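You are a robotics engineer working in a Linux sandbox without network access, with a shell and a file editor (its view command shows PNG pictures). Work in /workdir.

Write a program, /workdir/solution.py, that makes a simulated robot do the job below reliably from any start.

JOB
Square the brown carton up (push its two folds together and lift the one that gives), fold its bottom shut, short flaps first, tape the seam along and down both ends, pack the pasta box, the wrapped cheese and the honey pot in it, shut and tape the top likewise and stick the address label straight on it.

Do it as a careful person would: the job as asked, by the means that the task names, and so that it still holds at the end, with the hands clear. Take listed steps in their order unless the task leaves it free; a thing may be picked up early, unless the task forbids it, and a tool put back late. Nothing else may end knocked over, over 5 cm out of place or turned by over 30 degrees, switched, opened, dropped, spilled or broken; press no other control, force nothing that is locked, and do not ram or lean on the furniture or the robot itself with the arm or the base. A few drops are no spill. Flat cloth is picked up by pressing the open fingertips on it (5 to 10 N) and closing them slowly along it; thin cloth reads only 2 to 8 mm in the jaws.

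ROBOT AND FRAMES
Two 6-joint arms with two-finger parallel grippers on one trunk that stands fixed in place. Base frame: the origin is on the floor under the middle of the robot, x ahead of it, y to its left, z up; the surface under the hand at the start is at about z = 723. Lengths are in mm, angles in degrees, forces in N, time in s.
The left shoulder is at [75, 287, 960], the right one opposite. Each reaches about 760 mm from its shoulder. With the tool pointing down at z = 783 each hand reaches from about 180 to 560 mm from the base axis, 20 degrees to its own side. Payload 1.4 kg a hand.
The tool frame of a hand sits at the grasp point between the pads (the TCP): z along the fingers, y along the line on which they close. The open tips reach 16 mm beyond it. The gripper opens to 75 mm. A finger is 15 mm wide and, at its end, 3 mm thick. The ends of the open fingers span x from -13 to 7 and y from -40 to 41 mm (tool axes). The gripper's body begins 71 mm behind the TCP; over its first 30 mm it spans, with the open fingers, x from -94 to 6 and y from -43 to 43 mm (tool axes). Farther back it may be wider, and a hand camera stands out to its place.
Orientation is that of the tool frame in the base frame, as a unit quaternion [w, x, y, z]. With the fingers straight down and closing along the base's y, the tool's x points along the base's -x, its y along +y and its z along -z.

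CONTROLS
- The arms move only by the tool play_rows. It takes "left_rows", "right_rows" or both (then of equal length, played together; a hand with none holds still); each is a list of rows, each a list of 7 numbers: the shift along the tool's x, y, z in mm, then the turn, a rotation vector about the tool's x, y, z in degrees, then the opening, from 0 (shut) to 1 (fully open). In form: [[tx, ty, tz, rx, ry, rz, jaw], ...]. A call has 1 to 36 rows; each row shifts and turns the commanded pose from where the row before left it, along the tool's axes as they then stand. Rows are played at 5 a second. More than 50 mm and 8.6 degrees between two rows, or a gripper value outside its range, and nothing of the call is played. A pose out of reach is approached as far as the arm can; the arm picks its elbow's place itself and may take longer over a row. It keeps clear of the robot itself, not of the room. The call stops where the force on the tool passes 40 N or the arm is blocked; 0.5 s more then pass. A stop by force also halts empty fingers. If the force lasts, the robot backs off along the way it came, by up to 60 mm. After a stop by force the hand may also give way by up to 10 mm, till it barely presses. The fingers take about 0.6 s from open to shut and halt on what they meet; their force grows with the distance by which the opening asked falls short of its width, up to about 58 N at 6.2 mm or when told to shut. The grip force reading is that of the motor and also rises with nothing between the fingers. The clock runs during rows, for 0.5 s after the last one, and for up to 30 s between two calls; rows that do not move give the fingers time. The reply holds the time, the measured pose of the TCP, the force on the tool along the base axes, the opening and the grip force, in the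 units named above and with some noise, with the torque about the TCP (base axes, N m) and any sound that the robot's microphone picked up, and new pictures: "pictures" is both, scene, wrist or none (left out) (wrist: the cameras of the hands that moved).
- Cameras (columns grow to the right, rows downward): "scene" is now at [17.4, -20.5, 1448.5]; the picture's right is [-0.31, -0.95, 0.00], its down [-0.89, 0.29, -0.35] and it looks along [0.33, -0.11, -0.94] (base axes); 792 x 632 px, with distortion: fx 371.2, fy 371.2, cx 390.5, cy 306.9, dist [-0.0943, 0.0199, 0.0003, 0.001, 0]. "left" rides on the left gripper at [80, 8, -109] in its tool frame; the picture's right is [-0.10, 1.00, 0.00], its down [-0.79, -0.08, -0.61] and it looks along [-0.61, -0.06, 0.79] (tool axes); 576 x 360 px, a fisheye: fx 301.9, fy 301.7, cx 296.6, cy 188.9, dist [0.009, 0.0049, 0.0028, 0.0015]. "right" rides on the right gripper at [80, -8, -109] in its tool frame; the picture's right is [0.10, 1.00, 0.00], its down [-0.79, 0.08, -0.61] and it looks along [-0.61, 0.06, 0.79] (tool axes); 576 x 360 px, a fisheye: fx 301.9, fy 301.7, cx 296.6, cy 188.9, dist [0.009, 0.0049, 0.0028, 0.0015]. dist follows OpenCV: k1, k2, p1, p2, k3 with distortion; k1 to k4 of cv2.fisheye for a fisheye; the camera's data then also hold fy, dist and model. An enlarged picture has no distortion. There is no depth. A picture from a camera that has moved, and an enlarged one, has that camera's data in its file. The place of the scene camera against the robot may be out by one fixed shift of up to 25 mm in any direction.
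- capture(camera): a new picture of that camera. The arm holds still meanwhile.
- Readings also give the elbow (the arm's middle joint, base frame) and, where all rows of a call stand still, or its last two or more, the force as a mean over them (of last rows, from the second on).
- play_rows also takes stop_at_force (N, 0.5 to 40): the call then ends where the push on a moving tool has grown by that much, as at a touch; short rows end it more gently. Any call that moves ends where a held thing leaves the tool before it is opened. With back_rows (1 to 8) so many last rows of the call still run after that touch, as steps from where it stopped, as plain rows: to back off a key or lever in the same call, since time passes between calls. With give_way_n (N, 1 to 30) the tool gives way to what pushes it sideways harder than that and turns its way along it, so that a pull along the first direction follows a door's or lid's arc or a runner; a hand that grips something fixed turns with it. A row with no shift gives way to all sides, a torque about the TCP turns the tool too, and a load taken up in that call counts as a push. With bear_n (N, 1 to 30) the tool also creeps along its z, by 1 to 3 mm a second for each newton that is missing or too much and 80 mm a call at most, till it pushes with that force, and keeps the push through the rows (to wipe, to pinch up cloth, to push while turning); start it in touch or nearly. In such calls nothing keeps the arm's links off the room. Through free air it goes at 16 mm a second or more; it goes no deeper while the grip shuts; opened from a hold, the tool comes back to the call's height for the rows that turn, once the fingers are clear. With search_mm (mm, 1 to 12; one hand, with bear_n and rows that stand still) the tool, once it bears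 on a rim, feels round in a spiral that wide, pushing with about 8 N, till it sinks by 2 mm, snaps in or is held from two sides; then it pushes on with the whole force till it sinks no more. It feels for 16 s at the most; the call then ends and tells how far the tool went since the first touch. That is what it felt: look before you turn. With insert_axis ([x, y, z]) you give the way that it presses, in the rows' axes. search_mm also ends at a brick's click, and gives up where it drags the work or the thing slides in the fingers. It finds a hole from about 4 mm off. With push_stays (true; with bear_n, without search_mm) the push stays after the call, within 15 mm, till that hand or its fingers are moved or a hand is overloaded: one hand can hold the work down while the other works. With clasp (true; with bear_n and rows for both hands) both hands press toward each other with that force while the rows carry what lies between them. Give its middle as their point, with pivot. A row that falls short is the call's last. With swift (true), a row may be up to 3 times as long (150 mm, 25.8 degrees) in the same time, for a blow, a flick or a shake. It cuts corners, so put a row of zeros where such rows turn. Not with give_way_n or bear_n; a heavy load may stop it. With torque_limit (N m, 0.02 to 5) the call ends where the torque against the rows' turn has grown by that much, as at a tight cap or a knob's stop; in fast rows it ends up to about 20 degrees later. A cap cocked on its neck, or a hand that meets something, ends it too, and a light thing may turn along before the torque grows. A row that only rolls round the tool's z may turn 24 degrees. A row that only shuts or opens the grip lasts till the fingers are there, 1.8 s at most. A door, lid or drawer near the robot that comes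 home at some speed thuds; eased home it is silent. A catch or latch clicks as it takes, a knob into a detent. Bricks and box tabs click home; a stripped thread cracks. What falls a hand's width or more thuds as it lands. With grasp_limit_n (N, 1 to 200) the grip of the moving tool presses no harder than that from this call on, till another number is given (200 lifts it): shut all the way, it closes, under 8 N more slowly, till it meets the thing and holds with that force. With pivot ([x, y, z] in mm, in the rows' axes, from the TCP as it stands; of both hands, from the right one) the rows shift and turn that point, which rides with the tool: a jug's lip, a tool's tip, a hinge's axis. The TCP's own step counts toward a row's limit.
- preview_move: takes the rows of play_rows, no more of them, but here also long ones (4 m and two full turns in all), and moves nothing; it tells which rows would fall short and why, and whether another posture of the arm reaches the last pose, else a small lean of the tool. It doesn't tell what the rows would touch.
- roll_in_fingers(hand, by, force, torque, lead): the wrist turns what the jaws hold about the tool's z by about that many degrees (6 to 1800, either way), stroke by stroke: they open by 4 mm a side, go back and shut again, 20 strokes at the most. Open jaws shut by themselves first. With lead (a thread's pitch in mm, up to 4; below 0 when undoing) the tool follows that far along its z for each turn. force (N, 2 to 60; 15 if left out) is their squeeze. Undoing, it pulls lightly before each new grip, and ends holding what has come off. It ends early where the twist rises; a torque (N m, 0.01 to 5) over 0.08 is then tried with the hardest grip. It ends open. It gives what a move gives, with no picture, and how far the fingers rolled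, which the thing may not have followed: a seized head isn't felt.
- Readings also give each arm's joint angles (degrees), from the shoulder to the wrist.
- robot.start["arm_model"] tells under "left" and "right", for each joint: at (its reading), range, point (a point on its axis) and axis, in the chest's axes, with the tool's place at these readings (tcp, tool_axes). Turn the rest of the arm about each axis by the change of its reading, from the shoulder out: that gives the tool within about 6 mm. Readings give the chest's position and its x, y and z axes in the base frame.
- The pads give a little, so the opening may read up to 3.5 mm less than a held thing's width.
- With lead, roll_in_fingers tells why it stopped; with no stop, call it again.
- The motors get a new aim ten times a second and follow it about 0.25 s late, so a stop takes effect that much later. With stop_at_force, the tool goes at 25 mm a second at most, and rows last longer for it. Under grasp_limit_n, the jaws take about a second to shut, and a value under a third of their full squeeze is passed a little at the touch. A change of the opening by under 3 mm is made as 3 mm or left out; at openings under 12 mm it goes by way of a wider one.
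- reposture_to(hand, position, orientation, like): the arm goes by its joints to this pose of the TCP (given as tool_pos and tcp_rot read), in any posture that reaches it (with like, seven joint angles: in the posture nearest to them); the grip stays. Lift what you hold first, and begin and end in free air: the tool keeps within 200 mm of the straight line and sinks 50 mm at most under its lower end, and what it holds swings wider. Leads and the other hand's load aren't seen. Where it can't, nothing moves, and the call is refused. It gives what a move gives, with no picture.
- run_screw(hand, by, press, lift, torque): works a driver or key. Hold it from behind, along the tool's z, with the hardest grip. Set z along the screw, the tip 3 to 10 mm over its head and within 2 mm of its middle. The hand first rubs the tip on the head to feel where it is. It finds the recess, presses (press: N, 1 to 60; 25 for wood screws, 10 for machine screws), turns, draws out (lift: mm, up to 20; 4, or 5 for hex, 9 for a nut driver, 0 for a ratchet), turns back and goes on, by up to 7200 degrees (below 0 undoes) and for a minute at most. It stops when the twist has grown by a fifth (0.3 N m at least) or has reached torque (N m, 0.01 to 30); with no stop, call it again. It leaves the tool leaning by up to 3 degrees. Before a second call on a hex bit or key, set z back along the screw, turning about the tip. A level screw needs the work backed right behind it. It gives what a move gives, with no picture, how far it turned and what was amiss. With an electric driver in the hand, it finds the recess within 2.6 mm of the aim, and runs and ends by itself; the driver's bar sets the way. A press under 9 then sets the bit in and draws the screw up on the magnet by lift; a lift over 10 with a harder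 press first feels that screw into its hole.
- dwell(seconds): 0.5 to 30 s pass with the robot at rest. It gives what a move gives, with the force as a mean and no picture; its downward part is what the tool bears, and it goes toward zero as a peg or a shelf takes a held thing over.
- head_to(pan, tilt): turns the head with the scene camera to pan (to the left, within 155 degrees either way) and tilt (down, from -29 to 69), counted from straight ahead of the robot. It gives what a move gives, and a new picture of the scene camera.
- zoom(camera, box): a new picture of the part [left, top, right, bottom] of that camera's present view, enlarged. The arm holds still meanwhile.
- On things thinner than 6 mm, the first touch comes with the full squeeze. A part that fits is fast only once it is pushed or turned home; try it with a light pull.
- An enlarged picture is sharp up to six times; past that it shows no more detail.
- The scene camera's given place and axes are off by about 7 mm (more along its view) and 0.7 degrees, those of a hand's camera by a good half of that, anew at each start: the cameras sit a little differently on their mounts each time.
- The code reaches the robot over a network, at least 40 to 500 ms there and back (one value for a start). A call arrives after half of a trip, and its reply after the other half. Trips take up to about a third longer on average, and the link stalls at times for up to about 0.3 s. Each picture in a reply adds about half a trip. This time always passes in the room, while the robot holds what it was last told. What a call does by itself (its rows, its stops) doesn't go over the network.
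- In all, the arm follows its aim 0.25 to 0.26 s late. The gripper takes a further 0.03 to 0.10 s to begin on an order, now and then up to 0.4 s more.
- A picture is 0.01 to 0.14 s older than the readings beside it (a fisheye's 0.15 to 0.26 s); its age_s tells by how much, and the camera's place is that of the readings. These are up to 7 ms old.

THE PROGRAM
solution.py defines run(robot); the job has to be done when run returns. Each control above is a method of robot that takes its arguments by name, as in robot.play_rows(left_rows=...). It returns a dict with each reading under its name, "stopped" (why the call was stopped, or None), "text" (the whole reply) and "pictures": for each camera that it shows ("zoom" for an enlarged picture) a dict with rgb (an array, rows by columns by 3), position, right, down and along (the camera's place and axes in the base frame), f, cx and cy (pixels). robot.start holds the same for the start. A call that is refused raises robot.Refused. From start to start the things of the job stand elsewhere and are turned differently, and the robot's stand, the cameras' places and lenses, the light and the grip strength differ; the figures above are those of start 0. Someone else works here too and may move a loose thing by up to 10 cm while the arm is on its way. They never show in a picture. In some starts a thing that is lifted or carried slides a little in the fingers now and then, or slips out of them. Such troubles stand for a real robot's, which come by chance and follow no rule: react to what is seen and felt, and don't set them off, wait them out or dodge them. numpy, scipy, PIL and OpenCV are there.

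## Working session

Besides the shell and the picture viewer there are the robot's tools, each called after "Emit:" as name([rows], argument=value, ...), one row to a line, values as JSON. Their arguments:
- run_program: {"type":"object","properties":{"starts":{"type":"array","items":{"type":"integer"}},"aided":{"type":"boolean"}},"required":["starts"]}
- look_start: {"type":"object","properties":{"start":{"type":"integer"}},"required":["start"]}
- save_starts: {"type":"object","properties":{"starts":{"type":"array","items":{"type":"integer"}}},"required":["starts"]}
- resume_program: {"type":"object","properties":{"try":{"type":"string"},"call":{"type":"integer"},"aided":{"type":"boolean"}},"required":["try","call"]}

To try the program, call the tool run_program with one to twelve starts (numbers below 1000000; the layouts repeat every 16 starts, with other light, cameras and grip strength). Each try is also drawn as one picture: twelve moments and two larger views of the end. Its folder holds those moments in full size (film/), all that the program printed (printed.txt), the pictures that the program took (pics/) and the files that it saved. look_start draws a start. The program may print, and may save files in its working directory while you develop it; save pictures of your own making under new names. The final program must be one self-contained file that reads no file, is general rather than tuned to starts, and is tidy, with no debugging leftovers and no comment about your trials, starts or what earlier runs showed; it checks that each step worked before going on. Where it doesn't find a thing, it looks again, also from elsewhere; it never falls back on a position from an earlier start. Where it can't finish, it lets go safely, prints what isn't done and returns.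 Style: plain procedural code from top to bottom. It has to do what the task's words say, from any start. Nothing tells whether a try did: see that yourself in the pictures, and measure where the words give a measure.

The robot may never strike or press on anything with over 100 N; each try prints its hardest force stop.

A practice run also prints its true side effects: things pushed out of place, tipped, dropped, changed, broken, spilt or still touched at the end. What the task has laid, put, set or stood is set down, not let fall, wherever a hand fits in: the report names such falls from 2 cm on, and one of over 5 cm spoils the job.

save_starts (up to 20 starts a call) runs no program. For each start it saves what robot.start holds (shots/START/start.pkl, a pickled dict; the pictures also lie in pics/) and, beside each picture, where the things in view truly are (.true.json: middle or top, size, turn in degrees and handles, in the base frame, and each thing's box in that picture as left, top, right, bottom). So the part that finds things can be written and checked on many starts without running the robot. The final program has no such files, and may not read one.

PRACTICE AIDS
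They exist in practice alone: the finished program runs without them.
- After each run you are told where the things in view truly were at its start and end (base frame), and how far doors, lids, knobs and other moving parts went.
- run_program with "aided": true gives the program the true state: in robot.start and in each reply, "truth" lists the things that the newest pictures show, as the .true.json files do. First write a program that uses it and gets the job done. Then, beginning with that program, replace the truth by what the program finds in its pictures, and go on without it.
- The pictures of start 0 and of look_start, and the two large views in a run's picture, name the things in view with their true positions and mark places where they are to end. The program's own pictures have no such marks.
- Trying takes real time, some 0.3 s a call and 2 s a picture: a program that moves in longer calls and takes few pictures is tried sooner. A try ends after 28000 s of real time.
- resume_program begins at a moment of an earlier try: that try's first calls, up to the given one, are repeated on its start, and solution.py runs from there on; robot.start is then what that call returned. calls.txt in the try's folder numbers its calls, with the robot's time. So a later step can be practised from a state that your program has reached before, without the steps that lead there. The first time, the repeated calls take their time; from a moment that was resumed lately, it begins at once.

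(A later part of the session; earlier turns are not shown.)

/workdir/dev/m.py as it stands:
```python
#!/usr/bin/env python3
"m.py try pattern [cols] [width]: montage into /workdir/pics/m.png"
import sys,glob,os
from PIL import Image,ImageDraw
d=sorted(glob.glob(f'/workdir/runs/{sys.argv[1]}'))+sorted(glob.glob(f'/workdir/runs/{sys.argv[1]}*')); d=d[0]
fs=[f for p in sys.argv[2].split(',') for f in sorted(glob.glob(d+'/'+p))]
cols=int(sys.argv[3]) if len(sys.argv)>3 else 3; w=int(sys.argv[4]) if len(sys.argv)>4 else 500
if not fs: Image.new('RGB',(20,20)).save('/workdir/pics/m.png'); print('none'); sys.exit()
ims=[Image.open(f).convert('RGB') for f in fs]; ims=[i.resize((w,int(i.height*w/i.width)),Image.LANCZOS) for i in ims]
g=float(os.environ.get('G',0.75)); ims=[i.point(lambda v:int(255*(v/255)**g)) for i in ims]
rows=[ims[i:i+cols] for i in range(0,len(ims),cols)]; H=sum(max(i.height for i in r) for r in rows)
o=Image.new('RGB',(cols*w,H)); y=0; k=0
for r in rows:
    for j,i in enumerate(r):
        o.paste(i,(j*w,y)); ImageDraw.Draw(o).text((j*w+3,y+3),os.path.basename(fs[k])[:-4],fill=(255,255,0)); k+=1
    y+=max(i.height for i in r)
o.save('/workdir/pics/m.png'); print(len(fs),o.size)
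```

```bash
cd /workdir && grep -n "def seen_carton" -A22 dev/z_dev.py; grep -n "def stash" -A10 dev/z_dev.py; grep -n "def true_carton" -A22 dev/z_dev.py; ls runs/138_start22/*.jpg | head -20; ls runs/*/d*_carton.pkl | wc -l
```

```text
72:def seen_carton(picture,guess,c,near,far,shear,flaps):
73-    e=carton_edges(c,bent_creases(c)); save('carton',picture,e[0],e[2]); stash('carton',picture=picture,guess=guess,found=c,shear=shear,flaps=flaps)
74-    print('  carton #%d'%NCALL[0],c['middle'].round(),'yaw %.0f sh %.0f'%(yaw_of(c),c['shear']),c['upper'].round(),'%.2f %.2f c%.2f'%(near['share'],far['share'],credit(picture,{**c,'share':1})),'|',true_carton(),angles())
75-def true_grasp():
76-    if 'red tape gun' not in TRUTH: return ''
77-    refresh(); e=TRUTH['red tape gun']; p,R=pose_of('right'); a,b=vec(*e['handles'][0]),vec(*e['centre'])
78-    return 'true',R.T@(a-p),R.T@(b-a)
79-def truly_in(name):
80-    try:
81-        P=[T(f'{k} {e} flap','pivot') for k in('front','back') for e in('bottom','top')]; yaw=wrapped(heading(T('front bottom flap','axis')),180); e=TRUTH[name]
82-        return 'true',((vec(*e['centre'])-np.mean(P,0))@turn(Z*yaw)).round(),round(wrapped(e['yaw']-yaw,180)),e.get('tilt')
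83-    except KeyError: return '?'
84-
85-def roller(tag,*a):
86-    c=WORLD['carton']; t='?'
87-    if TRUTH:
88-        refresh(); e=TRUTH['red tape gun']; H=vec(*e['handles'][0]); d=unit(vec(*e['centre'])-H); G=pose_of('right')[1]@ARM['right']['load']['pose'][1]
89-        G=Rotation.from_rotvec(np.cross(G@unit(vec(93.4,17.5,0)),d)).as_matrix()@G; R=H+G@vec(235,-34,0)
90-        P=[T(f'{k} {e} flap','pivot') for k in('front','back') for e in('bottom','top')]; yaw=wrapped(heading(T('front bottom flap','axis')),180)
91-        t=((R-np.mean(P,0))@turn(Z*yaw)-53*Z).round(); t='%s L%.0f'%(t,np.degrees(np.arccos(-G[2,0])))
92-    print(' ',tag,'#%d'%NCALL[0],*a,'read',roller_at(c).round(),'L%.0f'%np.degrees(np.arccos(-(pose_of('right')[1]@ARM['right']['load']['pose'][1])[2,0])),'true',t,'rip',heard('rip'),heard('snap'),'|',true_carton(),angles()[5:])
93-
94-def far_end():
40:def stash(name,**d):
41-    if 'picture' in d: d['picture']={k:v for k,v in d['picture'].items() if k not in('light','slopes')}
42-    pickle.dump(dict(d,truth=dict(TRUTH),call=NCALL[0]),open('d%03d_%s.pkl'%(NCALL[0],name.replace(' ','')),'wb'))
43-def mark(name):
44-    call('dwell',seconds=0.5)
45-    W={k:({a:b for a,b in v.items() if a not in('light','slopes')} if k=='view' else v) for k,v in WORLD.items()}
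46-    pickle.dump(dict(ARM=ARM,WORLD=W,heard=LINK['heard'],T=TRUTH,n=NCALL[0],name=name,clock=LINK['reading']['clock']),open(f'mark_{name}.pkl','wb'))
47-    print('MARK',name,NCALL[0],'t',round(LINK['reading']['clock']),time.strftime('%H:%M'))
48-def run(robot):
49-    begin(robot); steps=[s for s in STEPS]
50-    names=[s[1].__name__ for s in steps]; names[5]='tape_bottom'; names[9]='tape_top'; first=0
23:def true_carton():
24-    try:
25-        P=[T(f'{k} {e} flap','pivot') for k in('front','back') for e in('bottom','top')]; a=T('front bottom flap','axis')
26-        return '%s yaw %.0f'%(np.mean(P,0).round(),wrapped(heading(a),180))
27-    except KeyError: return '?'
28-def tell(tag,*a):
29-    if TRUTH: refresh()
30-    print(' ',tag,'#%d'%NCALL[0],*a,'|',true_carton(),angles())
31-def force(h): return vec(*LINK['reading'][h+'_ft_force']).round()
32-def off(h): return (where(h,aim(h)['at'])-aim(h)['place']).round()
33-def save(name,pic,pts=None,solids=()):
34-    im=(255*(np.clip(np.exp(pic['light'])-12,0,255)/255)**0.8).astype(np.uint8)[:,:,::-1].copy()
35-    if pts is not None:
36-        for u,v in project(pic,pts[in_view(pic,pts,solids)]): cv2.circle(im,(int(u*8),int(v*8)),9,(0,255,255),-1,cv2.LINE_AA,3)
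37-    cv2.imwrite('s%03d_%s.jpg'%(NCALL[0],name.replace(' ','')),im)
38-def shot(name,place=None,half=260):
39-    save(name,scene_picture(place if place is not None else WORLD['carton']['middle'] if WORLD['carton'] else WORLD['mat'],half))
40-def stash(name,**d):
41-    if 'picture' in d: d['picture']={k:v for k,v in d['picture'].items() if k not in('light','slopes')}
42-    pickle.dump(dict(d,truth=dict(TRUTH),call=NCALL[0]),open('d%03d_%s.pkl'%(NCALL[0],name.replace(' ','')),'wb'))
43-def mark(name):
44-    call('dwell',seconds=0.5)
45-    W={k:({a:b for a,b in v.items() if a not in('light','slopes')} if k=='view' else v) for k,v in WORLD.items()}
runs/138_start22/s100_carton.jpg
runs/138_start22/s116_carton.jpg
runs/138_start22/s125_pinch.jpg
runs/138_start22/s135_carton.jpg
runs/138_start22/s150_carton.jpg
runs/138_start22/s165_carton.jpg
runs/138_start22/s178_carton.jpg
runs/138_start22/s194_carton.jpg
runs/138_start22/s211_carton.jpg
runs/138_start22/s224_carton.jpg
runs/138_start22/s237_carton.jpg
runs/138_start22/s250_carton.jpg
runs/138_start22/s263_carton.jpg
runs/138_start22/s276_carton.jpg
runs/138_start22/s289_carton.jpg
runs/138_start22/s302_carton.jpg
runs/138_start22/s315_carton.jpg
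runs/138_start22/s317_fail.jpg
runs/138_start22/s320_carton.jpg
runs/138_start22/s333_carton.jpg
2004
```

```bash
cd /workdir && cat src/b_motion.py
```

```text
# ---------------------------------------------------------------- moving

LINK = {"robot": None, "reading": None, "heard": []}
WORLD = {"scene": (np.eye(3), np.zeros(3)), "mat": vec(420, 0, MAT_Z), "carton": None, "things": {}, "homes": {},
         "placed": [], "fallen": set(), "pan": None, "laid": np.inf, "undone": []}
ARM = {hand: {} for hand in SIDE}
MOST_LEAD = 108.0


def call(name, **arguments):
    """Uses one of the robot's controls, and keeps its readings and what it heard."""
    try:
        reply = getattr(LINK["robot"], name)(**arguments)
    except LINK["robot"].Refused as refusal:
        raise Trouble(f"{name} was refused: {refusal}")
    if "left_tool_pos" in reply:
        LINK["reading"] = reply
    for line in reply["text"].splitlines():
        if line.startswith("heard:"):
            LINK["heard"] += [sound.strip() for sound in line[6:].split(",")]
    return reply


def read_pose(hand):
    w, x, y, z = LINK["reading"][hand + "_tcp_rot"]
    return vec(*LINK["reading"][hand + "_tool_pos"]), Rotation.from_quat([x, y, z, w]).as_matrix()


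def read_joints(hand):
    return joints_for(hand, *read_pose(hand))


def read_gap(hand):
    return LINK["reading"][hand + "_finger_gap"]


def has_lost_load(hand):
    return read_gap(hand) < (ARM[hand]["load"] or {}).get("least gap", -np.inf)


def true_pose(hand, q, errors=None):
    """Where the tool is when the joints read q. Errors: six of the joints, then shift and tilt of the root."""
    errors = ARM[hand]["errors"] if errors is None else errors
    place, axes = chain(hand, q + errors[:6])[:2]
    tilt = turn(vec(*errors[9:11], 0))
    return ROOT[hand] + errors[6:9] + tilt @ (place - ROOT[hand]), tilt @ axes


def pose_of(hand):
    return true_pose(hand, read_joints(hand))


def where(hand, at=TIP):
    place, axes = pose_of(hand)
    return place + axes @ at


def way(place, axes, jaw=None, at=TIP, push=np.zeros(3)):
    """A way point: the tool's point `at` is at the place and pushes with a force; the jaws' gap is in mm."""
    return {"place": place, "axes": axes, "jaw": jaw, "at": at, "push": push}


def shifted(point, shift=np.zeros(3), **changes):
    return {**point, "place": point["place"] + shift, **changes}


def aim(hand, shift=np.zeros(3), **changes):
    """The way point that the hand was last sent to, with changes."""
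    return shifted(ARM[hand]["aim"], shift, **changes)


def joints_at(hand, point):
    """What the joints read at a way point."""
    errors = ARM[hand]["errors"]
    untilt = turn(vec(*errors[9:11], 0)).T
    place = point["place"] - point["axes"] @ point["at"] - ROOT[hand] - errors[6:9]
    return joints_for(hand, ROOT[hand] + untilt @ place, untilt @ point["axes"]) - errors[:6]


def way_at(hand, q, jaw, at=TIP):
    place, axes = true_pose(hand, q)
    return way(place + axes @ at, axes, jaw, at)


def led_joints(hand, point):
    """The joint angles that bring the soft arm to a way point: they lead by what each joint bears, as far as the robot allows."""
    q, load = joints_at(hand, point), ARM[hand]["load"]
    torque = levers(hand, q, point["at"]) @ point["push"]
    if load:
        torque += levers(hand, q, load["middle"]) @ Z * load["weight"]
    give = torque / 1000 / STIFFNESS
    return q + np.degrees(give) * MOST_LEAD / max(norm(give @ levers(hand, q, TCP)), MOST_LEAD)


def command_for(hand, point):
    """The joint angles to ask for; where the wrist is at a limit, the point keeps its place and the tool leans."""
    wanted = led_joints(hand, point) + ARM[hand]["trim"]
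    q = np.clip(wanted, LOWEST + 0.7, HIGHEST - 0.7)
    lever = levers(hand, q, point["at"])
    q[:3] += np.linalg.lstsq(lever[:3].T, (wanted - q) @ lever, rcond=0.05)[0]
    return q


def take_over(hand):
    """Goes on from where the hand is, as the robot does at the start and after a stop."""
    arm = ARM[hand]
    arm.update(sent=read_pose(hand), aim=way_at(hand, read_joints(hand), arm["aim"]["jaw"], arm["aim"]["at"]), adrift=True)


def fall_short(hand, mm, deg):
    """Goes on from the nearest pose in reach, as the robot does; it lies by so much from the pose asked for."""
    place, axes = ARM[hand]["sent"]
    near_place, near_axes = chain(hand, read_joints(hand) + command_for(hand, aim(hand)) - joints_at(hand, aim(hand)))[:2]
    ARM[hand].update(sent=(place + mm * unit(near_place - place), axes @ turn(deg * unit(turn_of(axes.T @ near_axes)))), adrift=True)


def fall_in(hand):
    """Rows are relative, so after a stop the robot's aim is known only roughly. This sets it anew, where the robot allows."""
    place, axes = ARM[hand]["sent"]
    with contextlib.suppress(Trouble):
        call("reposture_to", hand=hand, position=place.tolist(), orientation=np.roll(Rotation.from_matrix(axes).as_quat(), 1).tolist(),
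             like=LINK["reading"][hand + "_joint angles"])
        ARM[hand]["adrift"] = False


def rows_for(paths):
    """Rows for lists of way points. Each comes with the number of its point and the poses that it asks for."""
    poses = {hand: ARM[hand]["sent"] for hand in paths}
    for index, points in enumerate(zip(*paths.values())):
        goals = {hand: chain(hand, command_for(hand, point))[:2] for hand, point in zip(paths, points)}
        steps = {hand: (goals[hand][0] - place, turn_of(axes.T @ goals[hand][1])) for hand, (place, axes) in poses.items()}
        parts = int(max(max(norm(shift) / 48, norm(twist) / 8.3) for shift, twist in steps.values())) + 1
        for _ in range(parts):
            row = {}
            for (hand, (shift, twist)), point in zip(steps.items(), points):
                place, axes = poses[hand]
                row[hand] = [*map(float, axes.T @ shift / parts), *map(float, twist / parts), float(np.clip(point["jaw"] / JAW_SPAN, 0, 1))]
                poses = {**poses, hand: (place + shift / parts, axes @ turn(twist / parts))}
            yield row, index, poses


def play(paths, rest=0, **options):
    """Plays lists of way points, one a row, for one hand or both, and waits for `rest` seconds.

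    It passes over a point that is just out of reach, and goes on if a thing has only shifted in the fingers.
    """
    paths = {hand: points + points[-1:] * round(5 * rest) for hand, points in paths.items()}
    while all(paths.values()):
        rows = list(itertools.islice(rows_for(paths), 36))
        reply = call("play_rows", **{hand + "_rows": [row[hand] for row, _, _ in rows] for hand in paths}, **options)
        loose = re.search(r"row (\d+) \((left|right) hand\): the held thing left", reply["text"])
        short = re.findall(r"(left|right) hand out of reach, [^:]*: row (\d+) .*?short by ([\d.]+) mm and ([\d.]+)", reply["text"])
        _, done, poses = rows[min(int(loose[1] if loose else short[0][1] if short else 36), len(rows)) - 1]
        for hand in paths:
            ARM[hand].update(sent=poses[hand], aim=paths[hand][done])
            if reply["stopped"]:
                take_over(hand)
        for hand, _, mm, deg in [] if reply["stopped"] else short:
            fall_short(hand, float(mm), float(deg))
        if loose:
            wait(1.5)
        for hand in paths:
            if has_lost_load(hand) or loose and loose[2] == hand and read_gap(hand) < 0.3:
                raise Slip(f"the {hand} hand has lost its hold")
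        if not loose and (reply["stopped"] or any(float(one[2]) > 20 for one in short)):
            raise Trouble(reply["stopped"] or "a pose was out of reach")
        for hand in paths:
            ARM[hand]["aim"] = paths[hand][done]
        passed = not loose and bool(short or len(rows) < 36)
        paths = {hand: points[done + passed:] for hand, points in paths.items()}


def move(paths, mm=20, deg=5, **options):
    """Moves one hand or both straight through their way points, by at most mm and deg a row."""
    last = {hand: ARM[hand]["aim"] for hand in paths}
    fine = {hand: [] for hand in paths}
    for together in zip(*paths.values()):
        legs = {}
        for hand, b in zip(paths, together):
            a = last[hand]
            a = shifted(a, a["axes"] @ (b["at"] - a["at"]), at=b["at"])
            last[hand] = b = {**b, "jaw": a["jaw"] if b["jaw"] is None else b["jaw"]}
            legs[hand] = a, b, turn_of(a["axes"].T @ b["axes"])
        count = max(max((norm(b["place"] - a["place"]) + 2 * norm(b["push"] - a["push"])) / mm, norm(twist) / deg)
                    for a, b, twist in legs.values())
        for t in np.linspace(0, 1, int(count + 2 - 1e-6) if count > 1 else 2)[1:]:
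            for hand, (a, b, twist) in legs.items():
                blend = {key: a[key] + (b[key] - a[key]) * t for key in ("place", "jaw", "push")}
                fine[hand].append({**b, **blend, "axes": a["axes"] @ turn(twist * t)})
    play(fine, **options)


def wait(seconds):
    while seconds > 0:
        call("dwell", seconds=float(np.clip(seconds, 0.5, 30)))
        seconds -= 30


def lag(hand):
    """How far a hand is from its aim."""
    return where(hand, aim(hand)["at"]) - aim(hand)["place"]


def settle(*hands, within=1.0):
    """Brings free hands to their aim: what the joints fall short by is added to the command."""
    for _ in range(4):
        if all(norm(lag(hand)) < within for hand in hands):
            return
        for hand in hands:
            short = joints_at(hand, aim(hand)) - read_joints(hand)
            ARM[hand]["trim"] = np.clip(ARM[hand]["trim"] + 0.8 * short, -6, 6)
        play({hand: [aim(hand)] for hand in hands}, rest=0.6)


def body_balls(hand, q, jaw, loaded=True):
    """Balls that fill the hand, what it holds and the arm."""
    own = [hand_balls(hand, jaw)] + ([ARM[hand]["load"]["balls"]] if loaded and ARM[hand]["load"] else [])
    return np.vstack([carried(np.vstack(own), *true_pose(hand, q)), arm_balls(hand, q)])


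def surroundings(but=None):
    """The things beside the mat as solids; whatever stands behind the mat counts as one wall that leans back."""
    x, y, _ = WORLD["mat"]
    solids = [block((near + back, -700, 0), (1200, left, top)) for back, top in ((0, 850), (30, 1000))
              for near, left in ((max(x + 180, 605), min(y, x - 410) + 10), (x + 180, y - 100))]
    return solids + [solid for name, thing in WORLD["things"].items() if name != but for solid in thing["solids"]]


def carton_solids():
    return list(boards(WORLD["carton"]).values()) if WORLD["carton"] else []


def obstacles():
    """All that a hand on its way keeps clear of. Till the things are found, the table counts as higher."""
    table = block((WORLD["mat"][0] - 185, -700, 0), (1200, 900, MAT_Z if WORLD["things"] else 800))
    return [table, HEAD] + surroundings() + carton_solids()


def ease(hand, points, solids=None):
    """How well the way points suit an arm: its spare degrees, or half its room (mm) if that is less."""
    least = np.inf
    for point in points:
        least = min(least, spare(hand, led_joints(hand, point)))
        if solids and least > -10:
            least = min(least, gap_to_solids(body_balls(hand, joints_at(hand, point), point["jaw"] or 0), solids) / 2)
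    return least


def choose(choices, worth, enough=7):
    """The first of the choices that is worth enough, or else the best."""
    best, most = None, -np.inf
    for choice in choices:
        value = worth(choice)
        if value > most:
            best, most = choice, value
        if most >= enough:
            break
    return best, most


def room_for(hand, jaw):
    """A function that tells how much room (mm) the arm has at given joint angles."""
    solids, other = obstacles(), OTHER[hand]
    other_arm = body_balls(other, read_joints(other), read_gap(other))

    def room(q):
        balls = body_balls(hand, q, jaw)
        return min(gap_to_solids(balls, solids), gap_to_balls(balls, other_arm) - 15, 20 + 4 * spare(hand, q))
    return room


def route(hand, corners, pace):
    """Joint angles, one set a row, that ease from corner to corner."""
    path = []
    for a, b in zip(corners, corners[1:]):
        poses = [chain(hand, q)[:2] for q in np.linspace(a, b, 5)]
        length = sum(max(norm(p1 - p0) / 36, norm(turn_of(r0.T @ r1)) / 6.5) for (p0, r0), (p1, r1) in zip(poses, poses[1:]))
        t = np.linspace(0, 1, int(1.25 * length / pace) + 3)[1:]
        path += list(a + np.outer(t - 0.3 * np.sin(2 * np.pi * t) / (2 * np.pi), b - a))
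    return path


def travel(hand, point, rest=0.6):
    """Takes a hand through free air to a way point, round whatever stands between."""
    jaw = aim(hand)["jaw"] if point["jaw"] is None else point["jaw"]
    start, end = (np.clip(joints_at(hand, p), LOWEST, HIGHEST) for p in (aim(hand), point))
    room = room_for(hand, max(jaw, read_gap(hand)))
    ends = [(chain(hand, q)[0], room(q)) for q in (start, end)]
    load = ARM[hand]["load"]

    def lack(q):
        place, axes = chain(hand, q)[:2]
        wanted = min(22, *(there - 3 + 0.15 * norm(place - end_place) for end_place, there in ends))
        lean = np.degrees(np.arccos(np.clip(axes[2] @ load["up"], -1, 1))) - 40 if load and "up" in load else 0
        return max(wanted - room(q), lean)

    dice = np.random.default_rng(0)
    best, least = None, np.inf
    for attempt in range(600):
        stops = np.linspace(start, end, 2 + (attempt > 0) + (attempt > 150))
        stops[1:-1] += dice.normal(size=stops[1:-1].shape) * min(6 + attempt / 5, 30)
        path = route(hand, stops, 0.65 if load else 1)
        worst = 0
        for k in dice.permutation(len(path)):
            worst = max(worst, lack(path[k]))
            if worst >= least:
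                break
        if worst < least:
            best, least = path, worst
        if least <= 0:
            break
    if least > 15:
        raise Trouble(f"the {hand} arm finds no way")
    ARM[hand]["trim"], middle = np.zeros(6), len(best) // 2
    path = [way_at(hand, q, jaw) for q in best[:-1]] + [{**point, "jaw": jaw}]
    if ARM[hand]["adrift"]:
        play({hand: path[:middle]})
        fall_in(hand)
        path = path[middle:]
    play({hand: path}, rest=rest)


def park(*hands):
    """Takes the hands out to the sides, clear of the scene camera's view."""
    for hand in hands or SIDE:
        point = way(vec(330, 520 * SIDE[hand], 1000), pointing(hand, 10, yaw=35 * SIDE[hand]))
        if norm(aim(hand)["place"] - point["place"]) > 60:
            travel(hand, point, rest=0)


def above(point, up):
    """A way point above another; close to the robot it lies a little ahead, too."""
    return shifted(point, up * Z + X * np.clip(380 - (point["place"] - point["axes"] @ point["at"])[0], 0, 25))


def put_back(hand):
    """Sets what a hand holds down where it was taken."""
    name, (origin, own) = ARM[hand]["load"]["name"], ARM[hand]["load"]["pose"]
    home = WORLD["homes"][name]
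    spots = [way(home["place"] + ahead * X, home["axes"] @ own.T, 0, origin) for ahead in (0, 8, 16)]
    lying = choose(spots, lambda point: ease(hand, [point]), -1)[0]
    travel(hand, above(lying, 110))
    move({hand: [shifted(lying, 16 * Z)]}, mm=12, rest=0.6)
    if norm(lag(hand)) < 12:
        settle(hand, within=2)
    move({hand: [lying]}, mm=4)
    ARM[hand]["load"], WORLD["things"][name] = None, home
    WORLD["fallen"].discard(name)
    move({hand: [aim(hand)]}, rest=0.4)
    #D print('  down', off(hand), force(hand))
    move({hand: [aim(hand, jaw=min(read_gap(hand) + 33, JAW_SPAN))]}, rest=0.6)
    move({hand: [aim(hand, 50 * Z), above(aim(hand), 110)]}, mm=15)
```

```bash
cd /workdir && python3 dev/m.py 138_start22 's116_carton.jpg,s135_carton.jpg,s150_carton.jpg,s165_carton.jpg' 2 700; ls pics/m.png
```

```text
4 (1400, 1116)
pics/m.png
```

View /workdir/pics/m.png

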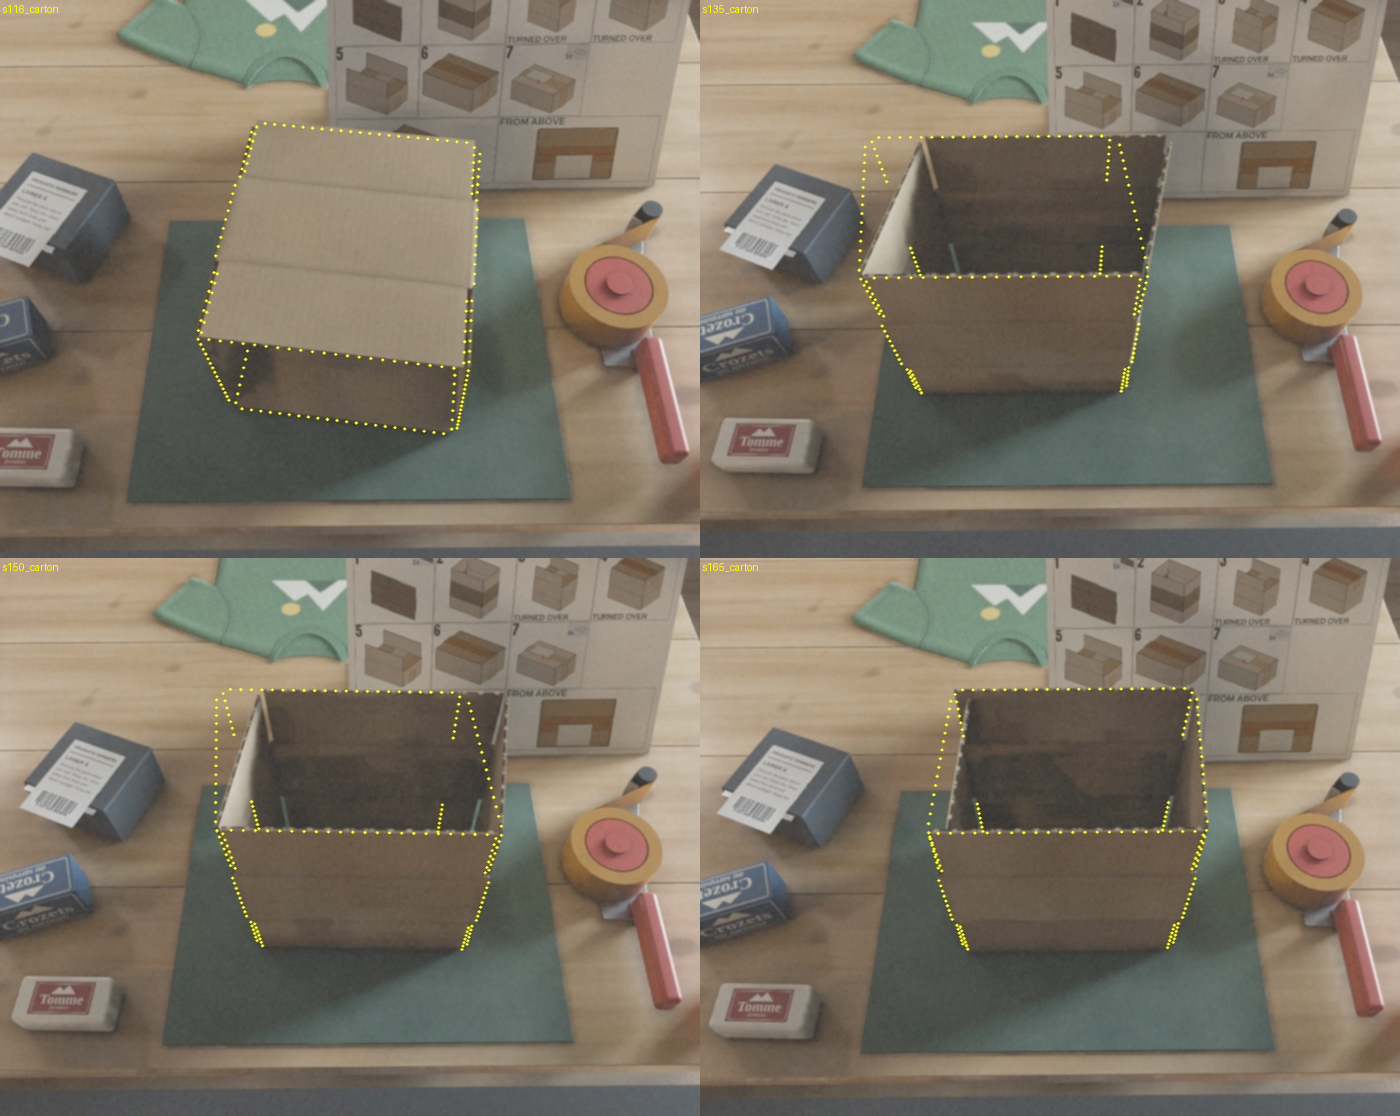

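```bash
cd /workdir && sed -n '/MARK turn_over/,$p' runs/138_start19/log.txt | cut -c1-260 | head -120; grep -n -i "stop" runs/138_start19/calls.txt | cut -c1-260 | head -20
```

```text
MARK turn_over 316 t 690 11:41
  still 0.73 101 [-0.1  0.2  0. ]
  spread #322 [-3. -4. -1.] [-8.  4.  3.] | [420.  34. 776.] yaw 17 wall 90 B 98 100 91 91 T 1 -1 -51 -48
  carton #327 [420.  29. 776.] yaw 16 sh 0 [ -1.  -1. -27. -30.] 0.81 0.81 c1.00 | [420.  34. 776.] yaw 17 wall 90 B 97 99 91 91 T 1 -1 -28 -28
  saw pasta b 1 [578. 407.] -76 err [ 6. -8.] -2 0.73 0.95 111
  grasp pasta box 104.1 12 8 19.6
  saw pasta b 0 [579. 407.] -76 err [ 7. -8.] -2 0.83 0.55 112
     shift [0.7 0.3 0. ]
  saw pasta b 0 [578. 408.] -75 err [ 6. -7.] -1 0.88 0.61 111
     shift [-0.3  0.6  0. ]
  down [-1. -0. -1.]
  grip #340 52.4 [-2. -0. -3.] 9.8 | [420.  34. 776.] yaw 17 wall 90 B 97 99 91 91 T 1 -1 -28 -28
  held lifted #343 in hand [-8.  6. 13.] model [ 2.  0. 11.] tilt 4 [ 1. -1. -8.] 52.3 ('true', ([260., 319.,  50.]), 88, 4)
  track 0.79 144 [-0.  0.  0.] 0.0 | [420.  29. 776.] 16 [420.  34. 776.] yaw 17
  held aloft #347 in hand [-4.  8.  8.] model [ 2.  0. 11.] tilt 22 [ 3.  3. -0.] 52.3 ('true', ([ 28., -15., 188.]), 5, 22)
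  held over #354 in hand [-3.  8. 10.] model [ 2.  0. 11.] tilt 8 [-1.  1. -3.] 52.3 ('true', ([ 27., -24.,  60.]), 1, 8)
  held near #357 in hand [-4.  7.  8.] model [ 2.  0. 11.] tilt 9 [-0.  0.  5.] 52.3 ('true', ([ 28., -25.,  12.]), 1, 9)
  low #361 [-2.  1. -0.] [-0.  0.  6.] 52.3 ('true', ([ 26., -24.,  -6.]), 1, 8) | [420.  34. 776.] yaw 17 wall 90 B 97 94 91 91 T 1 -1 -28 -28
  carton #365 [420.  29. 776.] yaw 16 sh 0 [ -1.  -1. -27. -30.] 0.81 0.81 c1.00 | [420.  34. 776.] yaw 17 wall 90 B 96 94 91 91 T 1 -1 -28 -28
  inside pasta box [ 21.8 -25.4 -43. ] 1.7 0.59 0.70 112 ('true', ([ 25., -25., -12.]), 3, 7)
  pushed #371 [ 6. -5.  7.] ('true', ([ 22., -55., -12.]), 0, 7) | [422.  32. 776.] yaw 16 wall 90 B 96 94 91 91 T 1 -1 -28 -28
  saw wrapped 1 [374. 440.] 51 err [ 6. -3.] -1 0.55 0.68 82
  grasp wrapped cheese 50.6 10 0 48.4
  saw wrapped 0 [373. 437.] 51 err [ 5. -6.] -1 0.62 0.69 82
     shift [-0.9 -3.2  0. ]
  saw wrapped 0 [374. 440.] 51 err [ 6. -3.] -1 0.63 0.65 82
     shift [-0.  -0.4  0. ]
  down [ 1. -0.  2.]
  grip #385 50.1 [0. 0. 1.] 5.4 | [422.  32. 776.] yaw 16 wall 90 B 96 93 91 91 T 1 -1 -28 -28
  held lifted #388 in hand [ 3.  7. 14.] model [ 3.  0. 13.] tilt 0 [ 2. -0. -2.] 50.1 ('true', ([ 66., 408.,  40.]), 35, 0)
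  track 0.78 147 [ 1.6 -1.5  0. ] -0.7 | [422.  27. 776.] 15 [422.  32. 776.] yaw 16
  held aloft #392 in hand [ 1.  7. 13.] model [ 3.  0. 13.] tilt 15 [2. 2. 4.] 50.1 ('true', ([ -2.,  29., 178.]), 2, 15)
DROP wrapped cheese 393 [415.  46. 837.]
RETRY pack 394 the left hand has lost its hold
  fail #395 [ 3. -1.  2.] [-0.  0.  1.] [ 2. -2. -0.] [-0.  0.  1.] | [422.  32. 776.] yaw 16 wall 90 B 90 90 90 90 T 1 -1 -28 -28
   goods pas (([ 22., -54., -16.]), 1, 3) z760 wra (([  2.,  20., -26.]), 1, 0) z750 hon (([-125., -404.,  -24.]), -8, 0) z751
Trouble while pack: the left hand has lost its hold.
  carton #401 [422.  27. 776.] yaw 15 sh 0 [ -4.  -0. -27. -30.] 0.80 0.80 c1.00 | [422.  32. 776.] yaw 16 wall 90 B 90 90 90 90 T 1 -1 -28 -28
  carton #402 [422.  27. 776.] yaw 15 sh 0 [ -4.  -0. -27. -30.] 0.80 0.80 c1.00 | [422.  32. 776.] yaw 16 wall 90 B 90 90 90 90 T 1 -1 -28 -28
  floor wrapped cheese [  0.8  19.6 -43. ] 1.1 0.65 0.72 82 ('true', ([  2.,  20., -26.]), 1, 0)
  grasp wrapped cheese 16.5 5 0 -2.0
  saw wrapped 0 [417.  46.] 16 err [-1. -6.] -1 0.76 0.43 82
     shift [-0.8 -0.6  0. ]
  saw wrapped 0 [416.  46.] 16 err [-2. -6.] -1 0.68 0.31 82
     shift [-1.8 -0.2  0. ]
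  down [-1. -0.  5.]
  grip #417 50.1 [  5.   2. -10.] 6.2 | [422.  32. 776.] yaw 16 wall 90 B 90 90 90 90 T 1 -1 -28 -28
  held lifted #420 in hand [4. 5. 6.] model [5. 0. 3.] tilt 0 [ 12.  -2. -12.] 50.1 ('true', ([  8.,  14., 142.]), 1, 0)
  track 0.78 145 [0.1 0.  0. ] -0.0 | [422.  27. 776.] 15 [422.  32. 776.] yaw 16
  held aloft #424 in hand [4. 6. 5.] model [5. 0. 3.] tilt 17 [2. 2. 1.] 50.1 ('true', ([ -1.,  26., 176.]), 2, 17)
  held over #428 in hand [3. 6. 6.] model [5. 0. 3.] tilt 3 [-1.  1.  1.] 50.1 ('true', ([-1., 22., 50.]), 0, 3)
  held near #431 in hand [2. 6. 5.] model [5. 0. 3.] tilt 4 [0. 1. 4.] 50.1 ('true', ([-1., 22., -4.]), 0, 4)
  low #435 [-0.  1. -2.] [ 2. -0.  0.] 50.1 ('true', ([ -1.,  22., -24.]), 0, 2) | [422.  32. 776.] yaw 16 wall 90 B 90 90 90 90 T 1 -1 -28 -28
  carton #439 [422.  27. 776.] yaw 15 sh 0 [ -1.  -3. -27. -30.] 0.82 0.79 c1.00 | [422.  32. 776.] yaw 16 wall 90 B 90 90 90 90 T -1 -1 -28 -28
  inside wrapped cheese [ -2.1  21.5 -43. ] -1.1 0.63 0.75 82 ('true', ([ -1.,  22., -26.]), 0, 0)
  saw honey p 1 [ 408. -397.] 0 err [-7. -7.] -0 0.70 0.70 66
  grasp honey pot 0 46 0 16.7
  saw honey p 0 [ 409. -395.] 0 err [-6. -5.] -0 0.70 0.29 71
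     shift [1. 2. 0.]
  saw honey p 0 [ 408. -398.] 0 err [-7. -8.] -0 0.66 0.15 71
     shift [-0.5 -0.8  0. ]
  down [-1.  0. -1.]
  grip #454 51.2 [ 0. -0. -1.] 17.5 | [422.  32. 776.] yaw 16 wall 90 B 90 90 90 90 T -1 -1 -28 -28
  held lifted #457 in hand [ 8.  7. 15.] model [10.  0. 10.] tilt 0 [ 2. -1. -2.] 51.2 ('true', ([-123., -403.,   54.]), -8, 0)
DROP honey pot 457 [ 523. -209.  981.]
  TEXT 458 heard: thud
RETRY pack 458 the right hand has lost its hold
  fail #459 [4. 0. 4.] [ 4.  3. 10.] [ 1.  0. -0.] [1. 0. 1.] | [422.  32. 776.] yaw 16 wall 90 B 90 90 90 90 T -1 -1 -28 -28
   goods pas (([ 22., -54., -16.]), 0, 3) z759 wra (([ -1.,  22., -26.]), 0, 0) z750 hon (([  93., -220.,  -28.]), -24, 86) z748
Trouble while pack: the right hand has lost its hold.
  carton #464 [422.  27. 776.] yaw 15 sh 0 [ -3.  -1. -27. -30.] 0.78 0.78 c1.00 | [422.  32. 776.] yaw 16 wall 90 B 90 90 90 90 T -1 -1 -28 -28
  carton #465 [422.  27. 776.] yaw 15 sh 0 [ -3.  -2. -27. -30.] 0.78 0.78 c1.00 | [422.  32. 776.] yaw 16 wall 90 B 90 90 90 90 T -1 -1 -28 -28
  floor lying pot [  4.8   8.1 -43. ] -90.7 0.49 0.21 81 ('true', ([  93., -220.,  -28.]), -24, 86)
  saw honey p 3 [ 569. -163.] 45 err [ -3. -10.] 0 0.42 0.71 83
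   as lying pot
  upright 44.5 -17 -12.1 22.7
  saw honey p 0 [ 564. -151.] 45 err [-2. -5.] 0 0.51 0.68 60
     shift [-5.1 11.7  0. ]
  saw honey p 0 [ 556. -158.] 45 err [-10. -12.] 0 0.42 0.54 50
     shift [-13.3   5.3   0. ]
  carton #495 [422.  27. 776.] yaw 15 sh 0 [ -3.  -1. -27. -30.] 0.78 0.78 c1.00 | [422.  32. 776.] yaw 16 wall 90 B 90 90 90 90 T -1 -1 -28 -28
  floor lying pot [  4.7   8.  -43. ] -90.7 0.50 0.23 81 ('true', ([  89., -212.,  -28.]), -51, 85)
  saw honey p 1 [ 564. -156.] 40 err [ -2. -10.] 0 0.46 0.83 84
   as lying pot
  upright 39.7 -17 -12.1 22.7
  saw honey p 0 [ 565. -151.] 40 err [-1. -5.] 0 0.48 0.91 61
     shift [1.2 4.6 0. ]
  saw honey p 0 [ 558. -158.] 40 err [ -8. -12.] 0 0.48 0.50 55
     shift [-5.7 -1.8  0. ]
  TEXT 512 stopped in row 7 (right hand): the force on the tool passed its limit at 131 N (the readings are from after the stop); the commanded pose is now the measured on
RETRY pack 512 stopped in row 7 (right hand): the force on the tool passed its limit at 131 N (the readings are from after th
  fail #513 [ 3. -1.  4.] [0. 0. 0.] [-1. -0.  0.] [17.  9. 13.] | [422.  32. 776.] yaw 16 wall 90 B 90 90 90 90 T -1 -1 -28 -28
   goods pas (([ 22., -54., -16.]), 0, 3) z759 wra (([ -1.,  22., -26.]), 0, 0) z750 hon (([ 106., -204.,  -26.]), -56, 90) z749
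Trouble while pack: stopped in row 7 (right hand): the force on the tool passed its limit at 131 N (the readings are from after the stop); the commanded pose is now the measured one.
  TEXT 515 stopped in row 5 (right hand): the arm was blocked; the commanded pose is now the measured one
Trouble while letting go: stopped in row 5 (right hand): the arm was blocked; the commanded pose is now the measured one.
  carton #520 [422.  27. 776.] yaw 15 sh 0 [ -1.  -1. -27. -30.] 0.79 0.79 c1.00 | [422.  32. 776.] yaw 16 wall 90 B 90 90 90 90 T -1 -1 -28 -28
  carton #521 [422.  27. 776.] yaw 15 sh 0 [ -1.  -1. -27. -30.] 0.76 0.76 c1.00 | [422.  32. 776.] yaw 16 wall 90 B 90 90 90 90 T -1 -1 -28 -28
  floor lying pot [  5.    5.1 -43. ] 90.5 0.50 0.27 82 ('true', ([ 106., -204.,  -26.]), -56, 90)
  saw honey p 2 [ 581. -144.] 48 err [  1. -10.] 0 0.65 0.84 83
   as lying pot
  upright 47.9 -17 -12.1 22.7
  saw honey p 0 [ 579. -140.] 48 err [-1. -6.] 0 0.58 0.51 43
     shift [-2.   3.9  0. ]
  saw honey p 0 [ 577. -139.] 48 err [-2. -5.] 0 0.37 -0.15 17
     shift [-4.4  4.4  0. ]
  carton #546 [422.  27. 776.] yaw 15 sh 0 [ -1.  -1. -27. -30.] 0.77 0.77 c1.00 | [422.  32. 776.] yaw 16 wall 90 B 90 90 90 90 T -1 -1 -28 -28
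  floor lying pot [  4.6   8.  -43. ] -90.6 0.50 0.23 81 ('true', ([ 106., -203.,  -26.]), -50, 89)
  saw honey p 1 [ 580. -143.] 49 err [  0. -10.] 0 0.68 0.83 75
   as lying pot
  upright 49.0 -17 -12.1 22.7
  saw honey p 0 [ 581. -139.] 49 err [ 1. -6.] 0 0.64 0.42 43
     shift [0.7 4.4 0. ]
  saw honey p 0 [ 568. -143.] 49 err [-13.  -9.] 0 0.07 0.09 22
     shift [-12.2   0.1   0. ]
  TEXT 563 stopped in row 5 (right hand): the force on the tool passed its limit at 135 N (the readings are from after the stop); the commanded pose is now the measured on
RETRY pack 563 stopped in row 5 (right hand): the force on the tool passed its limit at 135 N (the readings are from after th
  fail #564 [ 4. -0.  5.] [0. 0. 0.] [ 0.  0. -0.] [4. 7. 7.] | [422.  32. 776.] yaw 16 wall 90 B 90 90 90 90 T -1 -1 -28 -26
   goods pas (([ 22., -54., -16.]), 0, 3) z759 wra (([ -1.,  22., -26.]), 0, 0) z750 hon (([ 128., -203.,  -26.]), -38, 89) z749
Trouble while pack: stopped in row 5 (right hand): the force on the tool passed its limit at 135 N (the readings are from after the stop); the commanded pose is now the measured one.
```

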